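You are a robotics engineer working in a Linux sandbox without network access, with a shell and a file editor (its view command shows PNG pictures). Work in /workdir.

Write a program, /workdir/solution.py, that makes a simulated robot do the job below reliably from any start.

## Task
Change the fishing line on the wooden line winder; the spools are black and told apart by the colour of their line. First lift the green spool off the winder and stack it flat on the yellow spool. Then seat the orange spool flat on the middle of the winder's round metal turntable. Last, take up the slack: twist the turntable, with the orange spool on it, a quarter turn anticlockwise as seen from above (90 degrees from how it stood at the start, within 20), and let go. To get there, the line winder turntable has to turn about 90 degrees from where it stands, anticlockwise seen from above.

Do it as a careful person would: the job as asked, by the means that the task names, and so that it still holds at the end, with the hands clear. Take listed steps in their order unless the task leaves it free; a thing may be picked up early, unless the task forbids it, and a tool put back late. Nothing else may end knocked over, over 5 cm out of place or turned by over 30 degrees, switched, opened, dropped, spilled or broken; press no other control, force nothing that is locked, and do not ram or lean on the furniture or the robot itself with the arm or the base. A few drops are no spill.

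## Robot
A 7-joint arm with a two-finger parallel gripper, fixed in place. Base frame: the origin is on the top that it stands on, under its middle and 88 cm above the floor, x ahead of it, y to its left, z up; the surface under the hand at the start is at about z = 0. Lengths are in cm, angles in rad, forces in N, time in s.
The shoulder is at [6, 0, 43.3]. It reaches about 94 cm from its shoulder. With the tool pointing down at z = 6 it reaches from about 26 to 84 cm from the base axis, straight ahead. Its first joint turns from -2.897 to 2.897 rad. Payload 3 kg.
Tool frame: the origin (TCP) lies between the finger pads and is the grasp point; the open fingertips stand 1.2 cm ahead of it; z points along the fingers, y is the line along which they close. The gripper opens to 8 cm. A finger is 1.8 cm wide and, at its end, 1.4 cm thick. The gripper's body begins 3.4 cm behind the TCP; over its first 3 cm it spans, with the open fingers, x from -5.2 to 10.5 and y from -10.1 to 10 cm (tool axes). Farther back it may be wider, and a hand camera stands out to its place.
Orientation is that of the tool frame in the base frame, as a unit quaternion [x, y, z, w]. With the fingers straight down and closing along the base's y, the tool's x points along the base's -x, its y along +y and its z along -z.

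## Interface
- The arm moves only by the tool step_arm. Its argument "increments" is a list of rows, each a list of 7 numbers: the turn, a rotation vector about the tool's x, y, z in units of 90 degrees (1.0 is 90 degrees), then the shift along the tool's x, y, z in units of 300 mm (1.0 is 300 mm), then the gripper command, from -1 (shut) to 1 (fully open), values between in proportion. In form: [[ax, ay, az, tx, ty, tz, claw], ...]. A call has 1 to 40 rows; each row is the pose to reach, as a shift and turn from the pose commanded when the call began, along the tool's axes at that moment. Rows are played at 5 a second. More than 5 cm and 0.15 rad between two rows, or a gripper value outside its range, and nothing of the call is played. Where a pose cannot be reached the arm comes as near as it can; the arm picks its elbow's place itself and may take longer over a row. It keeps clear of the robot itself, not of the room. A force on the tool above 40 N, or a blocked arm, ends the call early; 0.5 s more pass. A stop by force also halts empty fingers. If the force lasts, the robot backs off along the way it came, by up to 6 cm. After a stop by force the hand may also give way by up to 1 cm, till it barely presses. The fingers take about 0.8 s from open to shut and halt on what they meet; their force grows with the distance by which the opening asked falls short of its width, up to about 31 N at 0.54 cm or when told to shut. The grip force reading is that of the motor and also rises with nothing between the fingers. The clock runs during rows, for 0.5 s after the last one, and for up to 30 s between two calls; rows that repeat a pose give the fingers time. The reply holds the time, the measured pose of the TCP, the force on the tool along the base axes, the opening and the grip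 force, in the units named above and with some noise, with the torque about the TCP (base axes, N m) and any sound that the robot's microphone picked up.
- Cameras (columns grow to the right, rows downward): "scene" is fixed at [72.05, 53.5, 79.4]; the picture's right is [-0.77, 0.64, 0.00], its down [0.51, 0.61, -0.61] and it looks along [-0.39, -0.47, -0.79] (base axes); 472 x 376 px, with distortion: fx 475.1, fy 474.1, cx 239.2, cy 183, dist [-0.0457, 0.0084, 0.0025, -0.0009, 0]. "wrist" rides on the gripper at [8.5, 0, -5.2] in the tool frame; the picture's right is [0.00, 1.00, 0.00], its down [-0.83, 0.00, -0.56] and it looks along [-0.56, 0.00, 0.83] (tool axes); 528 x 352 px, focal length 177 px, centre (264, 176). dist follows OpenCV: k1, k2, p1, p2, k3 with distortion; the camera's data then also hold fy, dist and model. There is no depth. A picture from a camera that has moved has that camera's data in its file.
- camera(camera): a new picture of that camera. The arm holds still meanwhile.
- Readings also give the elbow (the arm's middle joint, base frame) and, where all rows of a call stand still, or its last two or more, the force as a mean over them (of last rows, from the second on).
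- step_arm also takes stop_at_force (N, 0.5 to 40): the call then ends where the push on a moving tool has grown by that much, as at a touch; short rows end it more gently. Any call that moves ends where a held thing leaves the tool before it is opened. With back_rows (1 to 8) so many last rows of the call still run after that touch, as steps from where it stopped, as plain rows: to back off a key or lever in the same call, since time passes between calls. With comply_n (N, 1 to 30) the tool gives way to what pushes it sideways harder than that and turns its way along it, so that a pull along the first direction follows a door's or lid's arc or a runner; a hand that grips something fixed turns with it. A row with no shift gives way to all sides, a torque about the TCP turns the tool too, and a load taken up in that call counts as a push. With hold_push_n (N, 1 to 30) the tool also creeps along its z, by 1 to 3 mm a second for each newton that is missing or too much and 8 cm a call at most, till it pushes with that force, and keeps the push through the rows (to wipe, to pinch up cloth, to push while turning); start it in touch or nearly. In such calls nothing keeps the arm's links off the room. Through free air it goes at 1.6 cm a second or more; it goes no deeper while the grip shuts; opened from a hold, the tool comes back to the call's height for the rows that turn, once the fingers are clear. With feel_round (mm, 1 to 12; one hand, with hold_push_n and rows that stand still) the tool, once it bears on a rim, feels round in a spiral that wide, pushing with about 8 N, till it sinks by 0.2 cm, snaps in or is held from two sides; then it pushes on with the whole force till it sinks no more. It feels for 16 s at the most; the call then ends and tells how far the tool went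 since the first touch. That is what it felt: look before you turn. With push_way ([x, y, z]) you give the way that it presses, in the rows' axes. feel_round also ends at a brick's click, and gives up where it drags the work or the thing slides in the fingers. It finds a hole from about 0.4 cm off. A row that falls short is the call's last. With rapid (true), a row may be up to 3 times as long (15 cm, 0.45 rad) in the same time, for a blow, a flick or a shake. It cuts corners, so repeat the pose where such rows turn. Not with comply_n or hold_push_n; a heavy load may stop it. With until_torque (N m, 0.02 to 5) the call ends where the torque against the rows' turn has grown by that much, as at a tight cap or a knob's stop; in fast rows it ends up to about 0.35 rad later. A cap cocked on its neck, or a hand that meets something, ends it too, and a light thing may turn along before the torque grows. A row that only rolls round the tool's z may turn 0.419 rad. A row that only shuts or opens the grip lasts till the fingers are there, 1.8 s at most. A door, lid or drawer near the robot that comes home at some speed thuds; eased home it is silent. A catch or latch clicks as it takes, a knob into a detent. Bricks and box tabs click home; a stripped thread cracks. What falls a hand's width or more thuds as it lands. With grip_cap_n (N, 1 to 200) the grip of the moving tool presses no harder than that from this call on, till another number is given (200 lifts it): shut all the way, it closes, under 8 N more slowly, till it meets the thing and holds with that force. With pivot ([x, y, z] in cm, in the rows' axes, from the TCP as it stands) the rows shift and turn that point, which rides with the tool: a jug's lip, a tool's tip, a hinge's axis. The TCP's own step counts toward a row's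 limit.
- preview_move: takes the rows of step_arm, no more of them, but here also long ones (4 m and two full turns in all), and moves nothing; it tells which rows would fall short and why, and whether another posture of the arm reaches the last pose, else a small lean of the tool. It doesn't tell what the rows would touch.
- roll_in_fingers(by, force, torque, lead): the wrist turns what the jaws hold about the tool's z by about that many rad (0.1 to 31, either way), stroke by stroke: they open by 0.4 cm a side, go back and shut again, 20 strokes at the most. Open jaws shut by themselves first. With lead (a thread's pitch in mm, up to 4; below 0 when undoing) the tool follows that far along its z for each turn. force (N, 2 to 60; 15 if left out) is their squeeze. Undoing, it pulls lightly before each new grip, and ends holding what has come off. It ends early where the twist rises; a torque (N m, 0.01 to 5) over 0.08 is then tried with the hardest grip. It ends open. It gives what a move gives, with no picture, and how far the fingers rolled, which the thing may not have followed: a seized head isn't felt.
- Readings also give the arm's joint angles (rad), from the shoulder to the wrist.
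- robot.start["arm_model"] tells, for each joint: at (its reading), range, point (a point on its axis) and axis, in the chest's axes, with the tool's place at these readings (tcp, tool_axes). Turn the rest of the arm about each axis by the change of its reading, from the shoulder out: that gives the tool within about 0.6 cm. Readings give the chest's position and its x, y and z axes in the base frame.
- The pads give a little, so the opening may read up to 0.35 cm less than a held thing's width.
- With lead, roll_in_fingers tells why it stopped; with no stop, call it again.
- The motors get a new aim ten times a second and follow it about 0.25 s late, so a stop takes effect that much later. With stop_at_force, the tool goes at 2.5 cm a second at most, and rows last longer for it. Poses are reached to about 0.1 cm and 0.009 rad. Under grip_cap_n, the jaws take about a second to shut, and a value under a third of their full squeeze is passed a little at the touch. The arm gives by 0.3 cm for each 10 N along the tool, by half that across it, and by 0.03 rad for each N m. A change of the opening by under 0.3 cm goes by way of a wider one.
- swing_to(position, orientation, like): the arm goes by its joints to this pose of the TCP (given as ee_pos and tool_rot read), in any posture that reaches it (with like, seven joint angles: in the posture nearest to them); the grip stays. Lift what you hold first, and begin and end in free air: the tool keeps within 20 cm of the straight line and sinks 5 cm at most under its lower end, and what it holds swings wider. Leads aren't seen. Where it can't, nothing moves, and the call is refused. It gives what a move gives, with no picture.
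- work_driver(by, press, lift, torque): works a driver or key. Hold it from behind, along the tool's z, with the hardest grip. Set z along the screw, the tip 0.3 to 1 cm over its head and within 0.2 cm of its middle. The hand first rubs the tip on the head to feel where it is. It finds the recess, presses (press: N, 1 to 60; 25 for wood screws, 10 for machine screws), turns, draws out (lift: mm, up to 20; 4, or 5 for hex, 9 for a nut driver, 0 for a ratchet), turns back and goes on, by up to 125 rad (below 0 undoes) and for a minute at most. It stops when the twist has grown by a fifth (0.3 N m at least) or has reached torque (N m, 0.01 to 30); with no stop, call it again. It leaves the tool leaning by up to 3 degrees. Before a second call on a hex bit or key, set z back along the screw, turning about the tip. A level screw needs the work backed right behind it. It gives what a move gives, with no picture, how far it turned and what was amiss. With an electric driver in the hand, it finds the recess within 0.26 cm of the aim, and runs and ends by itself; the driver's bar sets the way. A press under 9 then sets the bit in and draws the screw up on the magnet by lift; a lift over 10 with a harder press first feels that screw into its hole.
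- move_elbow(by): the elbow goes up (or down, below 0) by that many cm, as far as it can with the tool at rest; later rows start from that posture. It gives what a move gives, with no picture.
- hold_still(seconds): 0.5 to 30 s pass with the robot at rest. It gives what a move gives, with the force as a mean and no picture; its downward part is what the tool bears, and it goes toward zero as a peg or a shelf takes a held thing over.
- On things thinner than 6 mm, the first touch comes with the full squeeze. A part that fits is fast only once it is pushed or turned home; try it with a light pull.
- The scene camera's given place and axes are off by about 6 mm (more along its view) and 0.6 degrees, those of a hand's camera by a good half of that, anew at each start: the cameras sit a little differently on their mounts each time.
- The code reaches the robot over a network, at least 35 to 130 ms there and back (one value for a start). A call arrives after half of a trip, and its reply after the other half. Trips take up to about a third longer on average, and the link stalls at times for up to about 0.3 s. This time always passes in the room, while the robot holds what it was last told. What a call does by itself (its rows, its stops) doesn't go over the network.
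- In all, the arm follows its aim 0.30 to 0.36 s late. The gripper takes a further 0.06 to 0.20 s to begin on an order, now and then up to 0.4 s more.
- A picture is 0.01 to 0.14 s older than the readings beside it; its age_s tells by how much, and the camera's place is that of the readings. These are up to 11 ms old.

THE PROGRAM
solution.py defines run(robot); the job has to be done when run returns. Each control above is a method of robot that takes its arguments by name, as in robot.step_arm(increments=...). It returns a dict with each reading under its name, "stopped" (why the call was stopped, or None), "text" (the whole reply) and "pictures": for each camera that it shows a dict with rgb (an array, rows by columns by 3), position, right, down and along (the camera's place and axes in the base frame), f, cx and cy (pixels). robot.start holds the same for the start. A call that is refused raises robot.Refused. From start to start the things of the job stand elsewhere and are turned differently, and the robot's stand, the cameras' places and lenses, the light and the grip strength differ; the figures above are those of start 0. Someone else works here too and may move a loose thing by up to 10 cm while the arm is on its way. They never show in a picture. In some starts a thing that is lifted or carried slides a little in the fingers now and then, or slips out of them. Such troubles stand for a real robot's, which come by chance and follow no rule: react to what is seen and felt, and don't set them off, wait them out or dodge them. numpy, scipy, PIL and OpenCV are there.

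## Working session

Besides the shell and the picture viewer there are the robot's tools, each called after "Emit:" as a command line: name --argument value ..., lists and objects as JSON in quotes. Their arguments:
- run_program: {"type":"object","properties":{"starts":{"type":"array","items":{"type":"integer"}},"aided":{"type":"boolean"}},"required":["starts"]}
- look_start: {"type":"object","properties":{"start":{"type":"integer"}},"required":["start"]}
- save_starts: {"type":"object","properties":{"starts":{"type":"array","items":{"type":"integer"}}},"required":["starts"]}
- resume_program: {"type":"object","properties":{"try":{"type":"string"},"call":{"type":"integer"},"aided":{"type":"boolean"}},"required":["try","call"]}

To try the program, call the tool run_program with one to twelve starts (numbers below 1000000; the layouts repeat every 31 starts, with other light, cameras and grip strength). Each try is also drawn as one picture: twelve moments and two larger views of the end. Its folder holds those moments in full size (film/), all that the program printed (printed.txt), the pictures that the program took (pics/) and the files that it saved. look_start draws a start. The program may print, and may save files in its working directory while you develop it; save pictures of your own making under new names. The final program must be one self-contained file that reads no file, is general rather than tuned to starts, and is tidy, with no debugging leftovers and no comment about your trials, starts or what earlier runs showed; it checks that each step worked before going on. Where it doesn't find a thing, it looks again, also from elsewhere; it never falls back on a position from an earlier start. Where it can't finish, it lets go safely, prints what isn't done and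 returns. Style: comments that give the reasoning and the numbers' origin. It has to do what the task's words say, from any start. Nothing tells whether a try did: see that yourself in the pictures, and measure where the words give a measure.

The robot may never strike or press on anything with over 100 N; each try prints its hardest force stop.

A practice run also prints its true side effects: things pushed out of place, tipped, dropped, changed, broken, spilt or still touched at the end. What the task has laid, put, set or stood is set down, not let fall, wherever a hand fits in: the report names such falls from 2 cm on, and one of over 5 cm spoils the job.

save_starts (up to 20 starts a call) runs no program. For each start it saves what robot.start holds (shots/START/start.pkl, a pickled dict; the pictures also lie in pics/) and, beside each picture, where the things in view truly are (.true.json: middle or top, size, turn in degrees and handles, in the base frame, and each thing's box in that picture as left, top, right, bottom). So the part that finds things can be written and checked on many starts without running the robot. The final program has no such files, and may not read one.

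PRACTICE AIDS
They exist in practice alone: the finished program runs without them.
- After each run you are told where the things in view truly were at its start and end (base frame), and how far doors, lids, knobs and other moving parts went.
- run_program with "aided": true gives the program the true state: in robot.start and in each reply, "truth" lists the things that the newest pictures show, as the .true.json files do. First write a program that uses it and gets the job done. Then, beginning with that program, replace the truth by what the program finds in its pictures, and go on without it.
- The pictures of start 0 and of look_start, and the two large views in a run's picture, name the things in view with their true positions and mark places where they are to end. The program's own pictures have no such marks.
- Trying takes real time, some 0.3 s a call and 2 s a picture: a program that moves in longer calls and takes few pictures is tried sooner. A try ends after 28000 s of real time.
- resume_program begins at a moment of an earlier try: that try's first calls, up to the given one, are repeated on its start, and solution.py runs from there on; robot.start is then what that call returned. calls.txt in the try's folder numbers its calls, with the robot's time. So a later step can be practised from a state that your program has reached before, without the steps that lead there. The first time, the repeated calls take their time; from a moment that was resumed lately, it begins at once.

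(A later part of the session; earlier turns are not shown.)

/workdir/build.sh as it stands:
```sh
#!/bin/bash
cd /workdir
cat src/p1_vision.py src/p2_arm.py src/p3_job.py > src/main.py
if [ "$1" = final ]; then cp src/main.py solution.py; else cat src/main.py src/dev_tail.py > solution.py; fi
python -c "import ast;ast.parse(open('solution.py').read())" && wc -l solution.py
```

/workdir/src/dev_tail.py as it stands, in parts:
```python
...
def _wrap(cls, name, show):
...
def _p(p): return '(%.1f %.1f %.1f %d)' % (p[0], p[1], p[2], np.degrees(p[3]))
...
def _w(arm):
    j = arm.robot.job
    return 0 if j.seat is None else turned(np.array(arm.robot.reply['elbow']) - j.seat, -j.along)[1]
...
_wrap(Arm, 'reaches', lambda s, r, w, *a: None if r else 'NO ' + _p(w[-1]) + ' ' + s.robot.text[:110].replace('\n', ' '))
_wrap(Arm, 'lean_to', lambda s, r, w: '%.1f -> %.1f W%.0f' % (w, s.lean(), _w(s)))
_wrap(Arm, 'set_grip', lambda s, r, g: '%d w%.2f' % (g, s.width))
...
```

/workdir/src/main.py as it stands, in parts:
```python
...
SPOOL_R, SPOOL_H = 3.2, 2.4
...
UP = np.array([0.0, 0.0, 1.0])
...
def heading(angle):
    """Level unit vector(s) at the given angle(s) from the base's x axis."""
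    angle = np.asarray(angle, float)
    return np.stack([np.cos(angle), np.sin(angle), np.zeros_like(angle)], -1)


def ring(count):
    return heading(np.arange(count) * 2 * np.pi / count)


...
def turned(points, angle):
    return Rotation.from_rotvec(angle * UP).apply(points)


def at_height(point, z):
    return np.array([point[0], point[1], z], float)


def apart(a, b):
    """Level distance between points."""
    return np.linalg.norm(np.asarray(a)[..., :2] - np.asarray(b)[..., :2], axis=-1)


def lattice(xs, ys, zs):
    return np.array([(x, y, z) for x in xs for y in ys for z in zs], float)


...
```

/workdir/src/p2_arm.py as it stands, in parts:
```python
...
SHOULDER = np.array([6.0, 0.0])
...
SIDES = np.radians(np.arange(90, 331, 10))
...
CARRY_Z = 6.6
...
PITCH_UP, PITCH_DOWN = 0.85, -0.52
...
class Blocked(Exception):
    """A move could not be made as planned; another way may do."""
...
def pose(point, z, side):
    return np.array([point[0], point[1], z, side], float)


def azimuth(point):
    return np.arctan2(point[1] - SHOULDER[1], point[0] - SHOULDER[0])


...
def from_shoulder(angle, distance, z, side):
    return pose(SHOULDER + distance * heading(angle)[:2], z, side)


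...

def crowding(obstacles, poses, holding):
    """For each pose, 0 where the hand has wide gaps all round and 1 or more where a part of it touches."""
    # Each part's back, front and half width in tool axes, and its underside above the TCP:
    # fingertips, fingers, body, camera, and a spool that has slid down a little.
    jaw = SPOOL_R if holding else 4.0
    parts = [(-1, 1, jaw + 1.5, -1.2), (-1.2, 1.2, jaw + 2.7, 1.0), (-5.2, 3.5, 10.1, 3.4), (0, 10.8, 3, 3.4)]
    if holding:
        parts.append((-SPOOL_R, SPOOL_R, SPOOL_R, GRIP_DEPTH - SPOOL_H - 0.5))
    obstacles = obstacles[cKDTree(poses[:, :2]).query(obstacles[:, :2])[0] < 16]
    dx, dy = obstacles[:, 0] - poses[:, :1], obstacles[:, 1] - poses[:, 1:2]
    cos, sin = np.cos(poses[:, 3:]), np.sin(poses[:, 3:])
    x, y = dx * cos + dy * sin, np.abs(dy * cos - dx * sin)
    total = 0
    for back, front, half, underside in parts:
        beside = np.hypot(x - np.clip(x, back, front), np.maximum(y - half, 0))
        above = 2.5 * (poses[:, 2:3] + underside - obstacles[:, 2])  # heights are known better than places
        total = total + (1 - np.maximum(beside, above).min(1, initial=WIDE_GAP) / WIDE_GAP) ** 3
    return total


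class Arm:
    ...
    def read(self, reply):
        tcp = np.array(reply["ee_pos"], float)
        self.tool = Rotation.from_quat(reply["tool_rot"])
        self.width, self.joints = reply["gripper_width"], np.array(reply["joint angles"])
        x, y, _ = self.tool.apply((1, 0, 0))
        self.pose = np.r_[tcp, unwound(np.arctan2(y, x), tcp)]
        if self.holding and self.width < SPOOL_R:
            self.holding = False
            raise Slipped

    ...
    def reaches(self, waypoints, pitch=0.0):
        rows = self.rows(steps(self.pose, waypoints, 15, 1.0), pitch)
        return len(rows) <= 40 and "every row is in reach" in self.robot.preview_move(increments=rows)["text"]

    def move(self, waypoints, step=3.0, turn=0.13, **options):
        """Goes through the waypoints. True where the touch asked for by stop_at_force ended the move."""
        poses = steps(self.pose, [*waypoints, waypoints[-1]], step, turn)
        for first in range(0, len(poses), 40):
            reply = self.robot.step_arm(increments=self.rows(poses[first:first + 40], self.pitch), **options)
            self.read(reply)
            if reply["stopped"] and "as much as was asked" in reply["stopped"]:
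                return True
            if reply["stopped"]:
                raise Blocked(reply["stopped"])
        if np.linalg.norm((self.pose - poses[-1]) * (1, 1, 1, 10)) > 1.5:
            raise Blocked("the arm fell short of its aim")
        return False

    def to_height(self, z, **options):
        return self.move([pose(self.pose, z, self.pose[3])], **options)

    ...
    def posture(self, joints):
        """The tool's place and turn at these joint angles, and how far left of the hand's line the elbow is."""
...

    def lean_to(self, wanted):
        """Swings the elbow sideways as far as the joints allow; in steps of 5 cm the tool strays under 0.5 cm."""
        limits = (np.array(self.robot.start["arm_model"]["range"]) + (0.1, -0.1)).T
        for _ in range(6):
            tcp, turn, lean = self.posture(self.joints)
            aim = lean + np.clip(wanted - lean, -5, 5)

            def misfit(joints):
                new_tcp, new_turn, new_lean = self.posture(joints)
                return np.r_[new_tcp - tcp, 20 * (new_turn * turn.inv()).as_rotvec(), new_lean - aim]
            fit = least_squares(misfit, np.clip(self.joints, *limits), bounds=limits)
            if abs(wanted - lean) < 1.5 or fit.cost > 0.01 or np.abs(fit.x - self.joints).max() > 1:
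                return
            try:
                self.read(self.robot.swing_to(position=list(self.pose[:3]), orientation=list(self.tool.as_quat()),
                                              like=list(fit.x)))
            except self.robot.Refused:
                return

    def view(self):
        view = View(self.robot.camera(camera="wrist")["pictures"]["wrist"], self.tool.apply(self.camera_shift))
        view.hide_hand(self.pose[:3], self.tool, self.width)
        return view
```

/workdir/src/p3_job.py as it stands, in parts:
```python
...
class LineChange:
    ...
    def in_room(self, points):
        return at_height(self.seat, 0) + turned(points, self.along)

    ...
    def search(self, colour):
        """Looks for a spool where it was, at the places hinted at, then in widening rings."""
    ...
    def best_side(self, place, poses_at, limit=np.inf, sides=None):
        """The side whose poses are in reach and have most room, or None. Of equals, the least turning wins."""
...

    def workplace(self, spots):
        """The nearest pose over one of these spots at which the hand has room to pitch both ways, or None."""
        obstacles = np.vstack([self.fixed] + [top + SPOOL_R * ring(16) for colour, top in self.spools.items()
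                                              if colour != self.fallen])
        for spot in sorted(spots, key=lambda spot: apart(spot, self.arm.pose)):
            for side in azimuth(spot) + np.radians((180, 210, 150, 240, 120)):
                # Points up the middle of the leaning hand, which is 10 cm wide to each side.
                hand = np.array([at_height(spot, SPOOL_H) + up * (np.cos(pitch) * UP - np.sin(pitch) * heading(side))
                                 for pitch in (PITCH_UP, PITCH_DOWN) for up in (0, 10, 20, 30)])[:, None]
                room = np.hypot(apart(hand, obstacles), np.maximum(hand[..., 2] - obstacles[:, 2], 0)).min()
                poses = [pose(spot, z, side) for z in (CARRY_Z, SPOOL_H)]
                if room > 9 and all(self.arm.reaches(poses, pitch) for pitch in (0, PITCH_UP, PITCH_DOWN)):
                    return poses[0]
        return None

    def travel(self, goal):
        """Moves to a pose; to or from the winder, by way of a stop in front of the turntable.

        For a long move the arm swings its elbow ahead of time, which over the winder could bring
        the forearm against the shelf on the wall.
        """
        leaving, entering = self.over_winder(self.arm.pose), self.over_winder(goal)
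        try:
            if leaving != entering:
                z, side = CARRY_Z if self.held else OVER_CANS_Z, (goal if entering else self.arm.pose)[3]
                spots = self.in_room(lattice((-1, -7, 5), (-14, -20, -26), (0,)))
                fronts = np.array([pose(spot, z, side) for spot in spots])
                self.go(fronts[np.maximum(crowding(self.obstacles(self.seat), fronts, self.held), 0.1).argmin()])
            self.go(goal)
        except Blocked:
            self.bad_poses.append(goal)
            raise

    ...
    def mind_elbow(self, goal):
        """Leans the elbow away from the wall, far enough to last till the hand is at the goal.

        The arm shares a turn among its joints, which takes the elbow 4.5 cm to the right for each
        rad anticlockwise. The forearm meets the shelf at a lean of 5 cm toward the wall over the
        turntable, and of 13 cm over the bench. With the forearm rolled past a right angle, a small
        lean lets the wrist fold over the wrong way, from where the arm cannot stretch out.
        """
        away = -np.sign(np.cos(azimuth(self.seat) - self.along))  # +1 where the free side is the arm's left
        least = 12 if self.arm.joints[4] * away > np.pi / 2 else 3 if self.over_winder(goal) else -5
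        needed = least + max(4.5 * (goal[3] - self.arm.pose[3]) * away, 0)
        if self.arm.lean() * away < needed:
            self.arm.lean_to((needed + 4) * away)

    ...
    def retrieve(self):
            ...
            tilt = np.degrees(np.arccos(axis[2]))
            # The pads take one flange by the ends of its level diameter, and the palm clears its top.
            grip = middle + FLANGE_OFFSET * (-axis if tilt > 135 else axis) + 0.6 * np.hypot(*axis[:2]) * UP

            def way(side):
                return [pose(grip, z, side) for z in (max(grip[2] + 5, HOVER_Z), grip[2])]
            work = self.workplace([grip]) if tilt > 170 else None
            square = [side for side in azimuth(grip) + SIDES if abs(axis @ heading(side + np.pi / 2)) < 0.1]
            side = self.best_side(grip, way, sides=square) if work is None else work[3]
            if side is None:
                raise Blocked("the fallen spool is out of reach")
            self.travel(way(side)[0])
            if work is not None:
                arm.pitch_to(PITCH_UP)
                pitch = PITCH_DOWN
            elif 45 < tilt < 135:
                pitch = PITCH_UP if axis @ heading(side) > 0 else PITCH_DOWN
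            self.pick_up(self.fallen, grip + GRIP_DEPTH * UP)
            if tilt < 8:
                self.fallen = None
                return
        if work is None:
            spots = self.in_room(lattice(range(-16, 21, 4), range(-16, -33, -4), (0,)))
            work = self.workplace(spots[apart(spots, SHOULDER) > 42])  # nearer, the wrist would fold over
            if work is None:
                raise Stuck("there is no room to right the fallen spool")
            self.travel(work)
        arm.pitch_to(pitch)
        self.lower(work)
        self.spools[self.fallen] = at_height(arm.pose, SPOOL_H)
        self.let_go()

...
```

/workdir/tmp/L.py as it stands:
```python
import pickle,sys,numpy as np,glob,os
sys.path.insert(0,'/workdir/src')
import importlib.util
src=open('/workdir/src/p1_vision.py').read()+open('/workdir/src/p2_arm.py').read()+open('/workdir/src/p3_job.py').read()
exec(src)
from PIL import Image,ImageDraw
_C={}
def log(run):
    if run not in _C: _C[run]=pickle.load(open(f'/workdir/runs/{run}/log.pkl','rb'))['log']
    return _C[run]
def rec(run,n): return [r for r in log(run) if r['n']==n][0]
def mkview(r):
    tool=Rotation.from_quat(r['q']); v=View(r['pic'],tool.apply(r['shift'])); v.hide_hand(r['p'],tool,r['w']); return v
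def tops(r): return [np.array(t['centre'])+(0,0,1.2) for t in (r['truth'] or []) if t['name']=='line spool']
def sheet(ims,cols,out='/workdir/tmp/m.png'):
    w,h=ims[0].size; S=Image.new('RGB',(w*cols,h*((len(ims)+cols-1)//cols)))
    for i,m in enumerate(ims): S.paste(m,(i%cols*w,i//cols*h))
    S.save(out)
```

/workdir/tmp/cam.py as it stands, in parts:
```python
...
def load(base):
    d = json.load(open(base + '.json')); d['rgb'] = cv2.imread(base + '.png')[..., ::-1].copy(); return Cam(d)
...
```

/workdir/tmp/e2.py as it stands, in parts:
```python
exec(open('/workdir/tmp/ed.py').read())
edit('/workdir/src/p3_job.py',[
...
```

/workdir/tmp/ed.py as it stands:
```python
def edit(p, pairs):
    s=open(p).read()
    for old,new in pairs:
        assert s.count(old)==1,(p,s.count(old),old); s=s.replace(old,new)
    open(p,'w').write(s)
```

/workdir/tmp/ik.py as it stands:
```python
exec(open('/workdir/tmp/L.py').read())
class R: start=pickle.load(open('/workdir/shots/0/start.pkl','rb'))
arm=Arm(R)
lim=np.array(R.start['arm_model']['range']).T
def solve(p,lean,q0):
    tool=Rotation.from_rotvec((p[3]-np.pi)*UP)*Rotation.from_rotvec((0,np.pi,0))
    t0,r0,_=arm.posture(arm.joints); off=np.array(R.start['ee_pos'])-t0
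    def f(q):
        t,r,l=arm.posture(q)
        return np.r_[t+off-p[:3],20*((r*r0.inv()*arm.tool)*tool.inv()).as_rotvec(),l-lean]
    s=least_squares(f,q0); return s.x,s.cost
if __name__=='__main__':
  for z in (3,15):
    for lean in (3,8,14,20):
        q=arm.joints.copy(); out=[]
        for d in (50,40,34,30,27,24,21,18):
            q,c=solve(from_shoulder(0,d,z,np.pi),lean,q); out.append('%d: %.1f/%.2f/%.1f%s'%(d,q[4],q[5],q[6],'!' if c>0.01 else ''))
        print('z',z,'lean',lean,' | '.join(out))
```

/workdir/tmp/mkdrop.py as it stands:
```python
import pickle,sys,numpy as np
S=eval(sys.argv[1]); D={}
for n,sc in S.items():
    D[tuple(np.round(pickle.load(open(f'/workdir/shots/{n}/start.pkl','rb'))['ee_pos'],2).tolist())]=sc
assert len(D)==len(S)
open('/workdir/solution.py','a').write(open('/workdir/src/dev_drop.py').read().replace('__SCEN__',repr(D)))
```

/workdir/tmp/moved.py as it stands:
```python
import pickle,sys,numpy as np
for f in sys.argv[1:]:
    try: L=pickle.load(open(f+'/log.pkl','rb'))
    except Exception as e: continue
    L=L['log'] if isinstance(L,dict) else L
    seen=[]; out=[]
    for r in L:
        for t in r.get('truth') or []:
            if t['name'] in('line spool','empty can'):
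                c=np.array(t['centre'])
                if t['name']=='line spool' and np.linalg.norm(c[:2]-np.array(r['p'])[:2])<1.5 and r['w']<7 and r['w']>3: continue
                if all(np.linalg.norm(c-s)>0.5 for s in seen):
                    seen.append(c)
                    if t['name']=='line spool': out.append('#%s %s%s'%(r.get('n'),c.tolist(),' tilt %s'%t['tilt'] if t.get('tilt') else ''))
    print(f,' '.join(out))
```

```bash
cd /workdir && python tmp/moved.py runs/028_start37 | cut -c1-400; cat > tmp/e3.py <<'EOF'
exec(open('/workdir/tmp/ed.py').read())
s=open('/workdir/src/p2_arm.py').read()
old=s[s.index('    def lean_to(self, wanted):'):s.index('    def view(self):')]
edit('/workdir/src/p2_arm.py',[
(old,'''    def most_roll(self):
        """Rolled past a right angle, the forearm folds the wrist over the wrong way, and the arm cannot
        stretch out. Within 40 cm of the shoulder it stands nearly upright, and small moves roll it far.
        """
        return 1.0 if apart(self.pose, SHOULDER) < 40 else 1.5

    def lean_to(self, wanted, unroll=False):
        """Swings the elbow sideways as far as the joints allow, in steps so short that the TCP strays under 0.5 cm.

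        To unroll the forearm as well, the tool has to tilt a little on the way.
        """
        place, tool, path = list(self.pose[:3]), self.tool, [self.joints]
        tcp, turn, lean = self.posture(self.joints)
        limits = (np.array(self.robot.start["arm_model"]["range"]) + (0.1, -0.1)).T
        weights = np.array((1, 1, 1, 0.3, 0.3, 20, 1, 20) if unroll else (1, 1, 1, 20, 20, 20, 1, 0))

        def misfit(joints, aim):
            new_tcp, new_turn, new_lean = self.posture(joints)
            return weights * np.r_[new_tcp - tcp, (new_turn * turn.inv()).as_rotvec(), (new_lean, joints[4]) - aim]

        def swing(joints):
            orientation = (self.posture(joints)[1] * turn.inv() * tool).as_quat()
            try:
                self.read(self.robot.swing_to(position=place, orientation=list(orientation), like=list(joints)))
            except self.robot.Refused:
                return False
            return True
        count = int(max(abs(wanted - lean) / 5, unroll * abs(self.joints[4]) / 0.3)) + 1
        for aim in np.linspace((lean, self.joints[4]), (wanted, 0), count + 1)[1:]:
            fit = least_squares(misfit, np.clip(path[-1], *limits), bounds=limits, args=(aim,))
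            rolled = abs(fit.x[4]) > max(self.most_roll(), abs(path[-1][4]))
            if fit.cost > 0.02 or rolled or np.abs(fit.x - path[-1]).max() > 1 or not swing(fit.x):
                if unroll:  # back to where the tool was upright
                    for joints in path[-2::-1]:
                        swing(joints)
                return
            path.append(fit.x)

'''),
('''            raise Blocked("the arm fell short of its aim")
        return False
''','''            raise Blocked("the arm fell short of its aim")
        if abs(self.joints[4]) > self.most_roll() + 0.05 and self.pose[2] > CARRY_Z - 0.5 and not self.pitch:
            self.lean_to(0.0, unroll=True)
        return False
'''),
])
edit('/workdir/src/p3_job.py',[
('''            spots = self.in_room(lattice(range(-16, 21, 4), range(-16, -33, -4), (0,)))
            work = self.workplace(spots[apart(spots, SHOULDER) > 42])  # nearer, the wrist would fold over
''','''            work = self.workplace(self.in_room(lattice(range(-24, 21, 2), range(-18, -33, -2), (0,))))
'''),
('''                # Points up the middle of the leaning hand, which is 10 cm wide to each side.
''','''                # Points up the middle of the leaning hand; its body and camera stand out 11 cm from them.
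'''),
('room > 9 and','room > 12 and'),
('''            side = self.best_side(grip, way, sides=square) if work is None else work[3]
''','''            side = self.best_side(grip, way, sides=square) if work is None else work[3]
            if side is None and tilt < 45:  # a poorer hold, but it may do to draw the spool clear
                side = self.best_side(grip, way)
'''),
('''        turntable, and of 13 cm over the bench. With the forearm rolled past a right angle, a small
        lean lets the wrist fold over the wrong way, from where the arm cannot stretch out.
''','''        turntable, and of 13 cm over the bench. A forearm that could not be unrolled comes round by
        itself on the way out if the lean is wide.
'''),
])
edit('/workdir/src/dev_tail.py',[("_wrap(Arm, 'lean_to', lambda s, r, w: '%.1f -> %.1f W%.0f' % (w, s.lean(), _w(s)))","_wrap(Arm, 'lean_to', lambda s, r, w, **k: '%.1f -> %.1f W%.0f j5 %.1f %s %s' % (w, s.lean(), _w(s), s.joints[4], _p(s.pose), 'UNROLL' if k else ''))")])
EOF
python tmp/e3.py && cat > tmp/ur.py <<'EOF'
exec(open('/workdir/tmp/ik.py').read().split("if __name__")[0])
t0,r0,_=arm.posture(arm.joints); OFF=np.array(R.start['ee_pos'])-t0; T0=arm.tool
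class Fake:
    start=R.start
    class Refused(Exception): pass
    def reply(s,q):
        s.q=np.array(q); t,r,l=arm.posture(q)
        return {'ee_pos':t+OFF,'tool_rot':(r*r0.inv()*T0).as_quat(),'gripper_width':8,'joint angles':list(q)}
    def swing_to(s,position,orientation,like):
        for f in np.linspace(0,1,9):
            t,r,l=arm.posture(s.q+(np.array(like)-s.q)*f)
            s.stray=max(s.stray,np.linalg.norm(t+OFF-position)); s.tilt=max(s.tilt,np.arccos(min(1,-(r*r0.inv()*T0).apply((0,0,1))[2])))
        s.n+=1
        return s.reply(like)
def solve_roll(p,roll,lean0):
    tool=Rotation.from_rotvec((p[3]-np.pi)*UP)*Rotation.from_rotvec((0,np.pi,0))
    def f(q):
        t,r,l=arm.posture(q); return np.r_[t+OFF-p[:3],20*((r*r0.inv()*T0)*tool.inv()).as_rotvec(),20*(q[4]-roll)]
    s=least_squares(f,np.array([0,0.6,0,2.5,roll,-0.1,-roll])); return s.x,s.cost
for z in (6.6,15):
  for d in (18,20,25,30,34,38,45):
    out=[]
    for roll in (1.2,1.9,2.5,-1.3):
        q,c=solve_roll(from_shoulder(0,d,z,np.pi),roll,0)
        if c>0.01 or (q<lim[0]).any() or (q>lim[1]).any(): out.append('%.1f: n/a'%roll); continue
        F=Fake(); F.stray=F.tilt=F.n=0; a=Arm(F); a.read(F.reply(q)); l=a.lean(); a.lean_to(0.0,unroll=True)
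        out.append('%.1f L%.0f: j5 %.1f n%d stray %.1f tilt %.2f'%(roll,l,a.joints[4],F.n,F.stray,F.tilt))
    print(z,d,' | '.join(out))
EOF
python tmp/ur.py; cat > tmp/wp.py <<'EOF'
exec(open('/workdir/tmp/L.py').read())
import re
for run in sorted(glob.glob('/workdir/runs/02[1258]_*')):
    d=pickle.load(open(run+'/log.pkl','rb')); t=open(run+'/trace.txt').read()
    along=np.radians(float(re.search(r'along (-?\d+)',t).group(1)))
    r=[x for x in d['log'] if x['held']=='green'] or d['log'][-1:]
    r=r[0]; seat=r['seat']
    obst=np.vstack([d['fixed']]+[top+SPOOL_R*ring(16) for c,top in r['spools'].items() if c!='green'])
    spots=at_height(seat,0)+turned(lattice(range(-24,21,2),range(-18,-33,-2),(0,)),along)
    out=[]
    for need in (9,11,12):
        n=0
        for spot in spots:
            for side in azimuth(spot)+np.radians((180,210,150,240,120)):
                hand=np.array([at_height(spot,SPOOL_H)+up*(np.cos(p)*UP-np.sin(p)*heading(side)) for p in (PITCH_UP,PITCH_DOWN) for up in (0,10,20,30)])[:,None]
                if np.hypot(apart(hand,obst),np.maximum(hand[...,2]-obst[:,2],0)).min()>need: n+=1; break
        out.append(n)
    print(os.path.basename(run)[4:],out,end='; ')
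EOF
python tmp/wp.py
```

```text
runs/028_start37 #4 [36.0, 50.0, 3.5] #4 [15.7, 39.1, 1.2] #4 [23.9, 55.0, 1.2] #70 [10.8, 39.2, 2.6] tilt 30 #116 [8.0, 46.4, 1.2] #133 [13.4, 47.4, 1.2] #160 [16.0, 39.0, 3.6] #185 [20.8, 49.1, 1.2] tilt 180 #229 [20.1, 54.3, 1.2] tilt 180 #267 [20.4, 55.6, 1.2] tilt 180 #315 [20.3, 56.0, 3.2] tilt 90 #378 [20.8, 50.9, 1.2]
6.6 18 1.2: n/a | 1.9: n/a | 2.5 L13: j5 0.0 n9 stray 0.3 tilt 0.49 | -1.3: n/a
6.6 20 1.2: n/a | 1.9: n/a | 2.5 L10: j5 0.0 n9 stray 0.3 tilt 0.40 | -1.3: n/a
6.6 25 1.2: n/a | 1.9: n/a | 2.5 L5: j5 0.0 n9 stray 0.2 tilt 0.15 | -1.3: n/a
6.6 30 1.2 L-6: j5 0.0 n5 stray 0.1 tilt 0.02 | 1.9 L8: j5 0.0 n7 stray 0.1 tilt 0.08 | 2.5 L2: j5 0.0 n9 stray 0.1 tilt 0.05 | -1.3 L11: j5 0.0 n5 stray 0.2 tilt 0.05
6.6 34 1.2 L2: j5 -0.0 n5 stray 0.1 tilt 0.01 | 1.9 L-2: j5 -0.0 n7 stray 0.1 tilt 0.03 | 2.5 L-0: j5 -0.0 n9 stray 0.1 tilt 0.02 | -1.3 L-3: j5 -0.0 n5 stray 0.1 tilt 0.02
6.6 38 1.2 L8: j5 -0.0 n5 stray 0.1 tilt 0.03 | 1.9 L-8: j5 -0.0 n7 stray 0.2 tilt 0.11 | 2.5 L-2: j5 -0.0 n9 stray 0.2 tilt 0.08 | -1.3 L-10: j5 -0.0 n5 stray 0.1 tilt 0.05
6.6 45 1.2 L14: j5 -0.0 n5 stray 0.2 tilt 0.05 | 1.9: n/a | 2.5 L-4: j5 -0.0 n9 stray 0.2 tilt 0.19 | -1.3 L-17: j5 -0.0 n5 stray 0.3 tilt 0.07
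15 18 1.2: n/a | 1.9: n/a | 2.5 L2: j5 2.5 n4 stray 0.6 tilt 0.22 | -1.3: n/a
15 20 1.2: n/a | 1.9 L1: j5 1.9 n0 stray 0.0 tilt 0.00 | 2.5 L1: j5 2.5 n4 stray 0.3 tilt 0.09 | -1.3: n/a
15 25 1.2 L5: j5 -0.0 n5 stray 0.7 tilt 0.37 | 1.9 L-6: j5 1.9 n2 stray 0.1 tilt 0.04 | 2.5 L-1: j5 2.5 n6 stray 0.1 tilt 0.05 | -1.3 L-7: j5 -0.0 n5 stray 0.6 tilt 0.36
15 30 1.2 L11: j5 -0.0 n5 stray 0.1 tilt 0.11 | 1.9 L-11: j5 -0.0 n7 stray 0.4 tilt 0.24 | 2.5 L-3: j5 -0.0 n9 stray 0.3 tilt 0.15 | -1.3 L-13: j5 -0.0 n5 stray 0.2 tilt 0.11
15 34 1.2 L14: j5 -0.0 n5 stray 0.2 tilt 0.06 | 1.9: n/a | 2.5 L-4: j5 -0.0 n9 stray 0.2 tilt 0.17 | -1.3 L-17: j5 -0.0 n5 stray 0.2 tilt 0.08
15 38 1.2 L17: j5 -0.0 n5 stray 0.2 tilt 0.06 | 1.9: n/a | 2.5 L-5: j5 -0.0 n9 stray 0.2 tilt 0.21 | -1.3 L-20: j5 -0.0 n5 stray 0.3 tilt 0.08
15 45 1.2 L20: j5 -0.0 n5 stray 0.3 tilt 0.06 | 1.9: n/a | 2.5: n/a | -1.3 L-23: j5 -0.0 n5 stray 0.5 tilt 0.08
start10 [50, 17, 3]; start12 [24, 12, 9]; start13 [94, 47, 34]; start2 [28, 6, 0]; start22 [62, 23, 8]; start35 [39, 11, 3]; start5 [65, 45, 34]; start9 [72, 21, 8]; start14 [79, 51, 39]; start15 [41, 11, 6]; start16 [61, 18, 6]; start18 [84, 37, 20]; start19 [21, 1, 0]; start20 [35, 9, 3]; start23 [62, 33, 23]; start27 [19, 7, 4]; start29 [63, 24, 12]; start30 [83, 20, 10]; start4 [39, 11, 3]; start5 [64, 41, 31]; start31 [40, 26, 19]; start34 [44, 27, 20]; start37 [87, 67, 56]; start38 [30, 5, 1]; start45 [50, 21, 11]; start48 [61, 39, 32]; start52 [97, 77, 65]; start55 [73, 58, 49]; start34 [45, 28, 20]; start35 [40, 11, 3]; start37 [85, 67, 55]; start45 [80, 51, 39]; start48 [62, 40, 32]; start50 [18, 0, 0]; start55 [72, 57, 49]; start61 [73, 26, 9]; 
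```

```bash
cd /workdir && cat > tmp/e4.py <<'EOF'
exec(open('/workdir/tmp/ed.py').read())
s=open('/workdir/src/p2_arm.py').read()
old=s[s.index('    def most_roll(self):'):s.index('    def view(self):')]
edit('/workdir/src/p2_arm.py',[
(old,'''    def most_roll(self):
        """Rolled past a right angle, the forearm folds the wrist over the wrong way, and the arm cannot
        stretch out. Within 40 cm of the shoulder it stands nearly upright, and small moves roll it far.
        """
        return 1.0 if apart(self.pose, SHOULDER) < 40 else 1.5

    def elbow_path(self, wanted, unroll):
        """Joint angles, each with the tool's turn, that take the elbow toward that lean with the TCP at rest.

        In steps of 5 cm the TCP strays under 0.5 cm. To unroll the forearm as well, the tool may
        tilt by 0.25 rad on the way. The path goes as far as the joints allow, and ends upright.
        """
        tcp, turn, lean = self.posture(self.joints)
        limits = (np.array(self.robot.start["arm_model"]["range"]) + (0.1, -0.1)).T
        weights = np.array((1, 1, 1, 0.8, 0.8, 20, 1, 20) if unroll else (1, 1, 1, 20, 20, 20, 1, 0))

        def misfit(joints, aim):
            new_tcp, new_turn, new_lean = self.posture(joints)
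            return weights * np.r_[new_tcp - tcp, (new_turn * turn.inv()).as_rotvec(), (new_lean, joints[4]) - aim]
        path, joints = [(self.joints, Rotation.identity())], self.joints
        count = int(max(abs(wanted - lean) / 5, unroll * abs(joints[4]) / 0.3)) + 1
        for aim in np.linspace((lean, joints[4]), (wanted, 0), count + 1)[1:]:
            fit = least_squares(misfit, np.clip(joints, *limits), bounds=limits, args=(aim,))
            rolled = abs(fit.x[4]) > max(self.most_roll(), abs(joints[4]))
            if fit.cost > 0.02 or rolled or np.abs(fit.x - joints).max() > 1:
                break
            joints = fit.x
            path.append((joints, self.posture(joints)[1] * turn.inv()))
        while path[-1][1].magnitude() > 0.02:
            path.pop()
        return path

    def lean_to(self, wanted, unroll=False):
        place, tool, path = list(self.pose[:3]), self.tool, self.elbow_path(wanted, unroll)

        def swing(joints, turn):
            self.read(self.robot.swing_to(position=place, orientation=list((turn * tool).as_quat()), like=list(joints)))
        for done, posture in enumerate(path[1:]):
            try:
                swing(*posture)
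            except self.robot.Refused:  # the arm would meet the robot's body
                for earlier in reversed(path[:done] if unroll else []):
                    swing(*earlier)
                return

'''),
('''        if abs(self.joints[4]) > self.most_roll() + 0.05 and self.pose[2] > CARRY_Z - 0.5 and not self.pitch:
            self.lean_to(0.0, unroll=True)
''','''        # Unrolling needs free air, and nearer than 27 cm the elbow cannot bend far enough for it.
        free = self.pose[2] > CARRY_Z - 0.5 and not self.pitch and apart(self.pose, SHOULDER) > 27
        if free and abs(self.joints[4]) > self.most_roll() + 0.05:
            self.lean_to(0.0, unroll=True)
'''),
('def crowding(obstacles, poses, holding):','def crowding(obstacles, poses, holding, pitching=False):'),
('''    obstacles = obstacles[cKDTree(poses[:, :2]).query(obstacles[:, :2])[0] < 16]
''','''    if pitching:  # what body, camera and wrist sweep through between PITCH_UP and PITCH_DOWN
        parts += [(-9, 6, 10.1, -2.0), (0, 13, 3, -2.4), (-26, 20, 8, 2.5)]
    obstacles = obstacles[cKDTree(poses[:, :2]).query(obstacles[:, :2])[0] < np.abs(parts).max() + 5]
'''),
])
s=open('/workdir/src/p3_job.py').read()
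old=s[s.index('    def workplace(self, spots):'):s.index('    def travel(self, goal):')]
edit('/workdir/src/p3_job.py',[(old,'''    def workplace(self, spots):
        """A pose over one of these spots at which the hand has room to pitch both ways, or None."""
        obstacles = np.vstack([self.fixed] + [top + SPOOL_R * ring(16) for colour, top in self.spools.items()
                                              if colour != self.fallen])
        poses = np.array([pose(spot, SPOOL_H, azimuth(spot) + side) for spot in spots
                          for side in np.radians((180, 210, 150, 240, 120))])
        crowded = crowding(obstacles, poses, True, pitching=True)
        order = np.argsort(crowded + 0.005 * apart(poses, self.arm.pose), kind="stable")
        for low in poses[order[crowded[order] < 0.4]][:30]:
            way = [pose(low, CARRY_Z, low[3]), low]
            if all(self.arm.reaches(way, pitch) for pitch in (0, PITCH_UP, PITCH_DOWN)):
                return way[0]
        return None

''')])
EOF
python tmp/e4.py && python tmp/ur.py | cut -c1-200; cat > tmp/wp.py <<'EOF'
exec(open('/workdir/tmp/L.py').read())
import re,time
for run in sorted(glob.glob('/workdir/runs/02[1258]_*')):
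    d=pickle.load(open(run+'/log.pkl','rb')); t=open(run+'/trace.txt').read()
    along=np.radians(float(re.search(r'along (-?\d+)',t).group(1)))
    r=[x for x in d['log'] if x['held']=='green'] or d['log'][-1:]
    r=r[0]; seat=r['seat']
    obst=np.vstack([d['fixed']]+[top+SPOOL_R*ring(16) for c,top in r['spools'].items() if c!='green'])
    spots=at_height(seat,0)+turned(lattice(range(-24,21,2),range(-18,-33,-2),(0,)),along)
    poses=np.array([pose(spot,SPOOL_H,azimuth(spot)+side) for spot in spots for side in np.radians((180,210,150,240,120))])
    t0=time.time(); c=crowding(obst,poses,True,True)
    print(os.path.basename(run)[9:],(c<0.4).sum(),'%.2f'%c.min(),end='; ')
print(time.time()-t0)
EOF
python tmp/wp.py; awk 'length>120' src/p*.py
```

```text
6.6 18 1.2: n/a | 1.9: n/a | 2.5 L13: j5 2.5 n0 stray 0.0 tilt 0.00 | -1.3: n/a
6.6 20 1.2: n/a | 1.9: n/a | 2.5 L10: j5 2.5 n0 stray 0.0 tilt 0.00 | -1.3: n/a
6.6 25 1.2: n/a | 1.9: n/a | 2.5 L5: j5 2.5 n0 stray 0.0 tilt 0.00 | -1.3: n/a
6.6 30 1.2 L-6: j5 0.0 n5 stray 0.1 tilt 0.02 | 1.9 L8: j5 0.0 n7 stray 0.1 tilt 0.08 | 2.5 L2: j5 0.0 n9 stray 0.1 tilt 0.05 | -1.3 L11: j5 0.0 n5 stray 0.2 tilt 0.05
6.6 34 1.2 L2: j5 -0.0 n5 stray 0.1 tilt 0.01 | 1.9 L-2: j5 -0.0 n7 stray 0.1 tilt 0.03 | 2.5 L-0: j5 -0.0 n9 stray 0.1 tilt 0.02 | -1.3 L-3: j5 -0.0 n5 stray 0.1 tilt 0.02
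6.6 38 1.2 L8: j5 -0.0 n5 stray 0.1 tilt 0.03 | 1.9 L-8: j5 -0.0 n7 stray 0.2 tilt 0.11 | 2.5 L-2: j5 -0.0 n9 stray 0.2 tilt 0.08 | -1.3 L-10: j5 -0.0 n5 stray 0.1 tilt 0.05
6.6 45 1.2 L14: j5 -0.0 n5 stray 0.2 tilt 0.05 | 1.9: n/a | 2.5 L-4: j5 -0.0 n9 stray 0.2 tilt 0.19 | -1.3 L-17: j5 -0.0 n5 stray 0.3 tilt 0.07
15 18 1.2: n/a | 1.9: n/a | 2.5 L2: j5 2.5 n0 stray 0.0 tilt 0.00 | -1.3: n/a
15 20 1.2: n/a | 1.9 L1: j5 1.9 n0 stray 0.0 tilt 0.00 | 2.5 L1: j5 2.2 n1 stray 0.1 tilt 0.00 | -1.3: n/a
15 25 1.2 L5: j5 1.2 n0 stray 0.0 tilt 0.00 | 1.9 L-6: j5 1.9 n0 stray 0.0 tilt 0.00 | 2.5 L-1: j5 2.2 n1 stray 0.1 tilt 0.02 | -1.3 L-7: j5 -1.3 n0 stray 0.0 tilt 0.00
15 30 1.2 L11: j5 1.2 n0 stray 0.0 tilt 0.00 | 1.9 L-11: j5 1.9 n0 stray 0.0 tilt 0.00 | 2.5 L-3: j5 2.5 n0 stray 0.0 tilt 0.00 | -1.3 L-13: j5 -1.3 n0 stray 0.0 tilt 0.00
15 34 1.2 L14: j5 -0.0 n5 stray 0.2 tilt 0.06 | 1.9: n/a | 2.5 L-4: j5 -0.0 n9 stray 0.2 tilt 0.17 | -1.3 L-17: j5 -0.0 n5 stray 0.2 tilt 0.08
15 38 1.2 L17: j5 -0.0 n5 stray 0.2 tilt 0.06 | 1.9: n/a | 2.5 L-5: j5 -0.0 n9 stray 0.2 tilt 0.21 | -1.3 L-20: j5 -0.0 n5 stray 0.3 tilt 0.08
15 45 1.2 L20: j5 -0.0 n5 stray 0.3 tilt 0.06 | 1.9: n/a | 2.5: n/a | -1.3 L-23: j5 -0.0 n5 stray 0.5 tilt 0.08
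10 15 0.00; 12 22 0.00; 13 66 0.00; 2 5 0.01; 22 11 0.02; 35 13 0.01; 5 107 0.00; 9 6 0.08; 14 134 0.00; 15 9 0.00; 16 6 0.03; 18 38 0.00; 19 0 0.71; 20 7 0.02; 23 62 0.00; 27 8 0.04; 29 25 0.00; 30 18 0.04; 4 11 0.01; 5 100 0.00; 31 58 0.00; 34 50 0.00; 37 209 0.00; 38 4 0.29; 45 33 0.00; 48 100 0.00; 52 247 0.00; 55 170 0.00; 34 52 0.00; 35 14 0.01; 37 208 0.00; 45 124 0.00; 48 100 0.00; 50 0 0.79; 55 171 0.00; 61 20 0.01; 0.04990863800048828
```

```bash
cd /workdir && cat > tmp/e5.py <<'EOF'
exec(open('/workdir/tmp/ed.py').read())
edit('/workdir/src/p3_job.py',[
('''        poses = np.array([pose(spot, SPOOL_H, azimuth(spot) + side) for spot in spots
                          for side in np.radians((180, 210, 150, 240, 120))])
''','''        sides = sorted(SIDES[3:19:3], key=lambda side: abs(side - np.pi))  # best where the wrist alone pitches
        poses = np.array([pose(spot, SPOOL_H, azimuth(spot) + side) for spot in spots for side in sides])
'''),
('range(-18, -33, -2)','range(-14, -37, -2)')])
EOF
python tmp/e5.py; sed -i 's/range(-18,-33,-2)/range(-14,-37,-2)/; s/np.radians((180,210,150,240,120))/SIDES[3:19:3]/' tmp/wp.py; python tmp/wp.py; ./build.sh && python tmp/mkdrop.py "{48:[('green','yellow',(0,-3.0)),('green','yellow',(0,0)),('orange','seat',(2,-5))],34:[('green','seat',(0,-6.7)),('green','seat',(0,-6.5))],45:[('green','yellow',(-3.0,0))],35:[('green','yellow',(-3.6,0)),('orange','seat',(-5.5,0))],50:[('green','yellow',(-2.6,-2.6)),('orange','seat',(-1,-6.3))],33:[('green','yellow',(-2.6,-2.6))],41:[('green','yellow',(-2.6,2.6))],40:[('orange','seat',(0,-6.4))]}" && awk 'length>120' src/p*.py
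```

```text
10 71 0.00; 12 88 0.00; 13 84 0.00; 2 47 0.00; 22 14 0.02; 35 86 0.00; 5 253 0.00; 9 14 0.01; 14 334 0.00; 15 48 0.00; 16 42 0.00; 18 67 0.00; 19 4 0.00; 20 10 0.01; 23 135 0.00; 27 35 0.00; 29 25 0.00; 30 25 0.01; 4 86 0.00; 5 247 0.00; 31 128 0.00; 34 128 0.00; 37 423 0.00; 38 36 0.00; 45 174 0.00; 48 161 0.00; 52 490 0.00; 55 322 0.00; 34 132 0.00; 35 89 0.00; 37 421 0.00; 45 325 0.00; 48 161 0.00; 50 3 0.08; 55 320 0.00; 61 24 0.01; 0.15261125564575195
1356 solution.py
```

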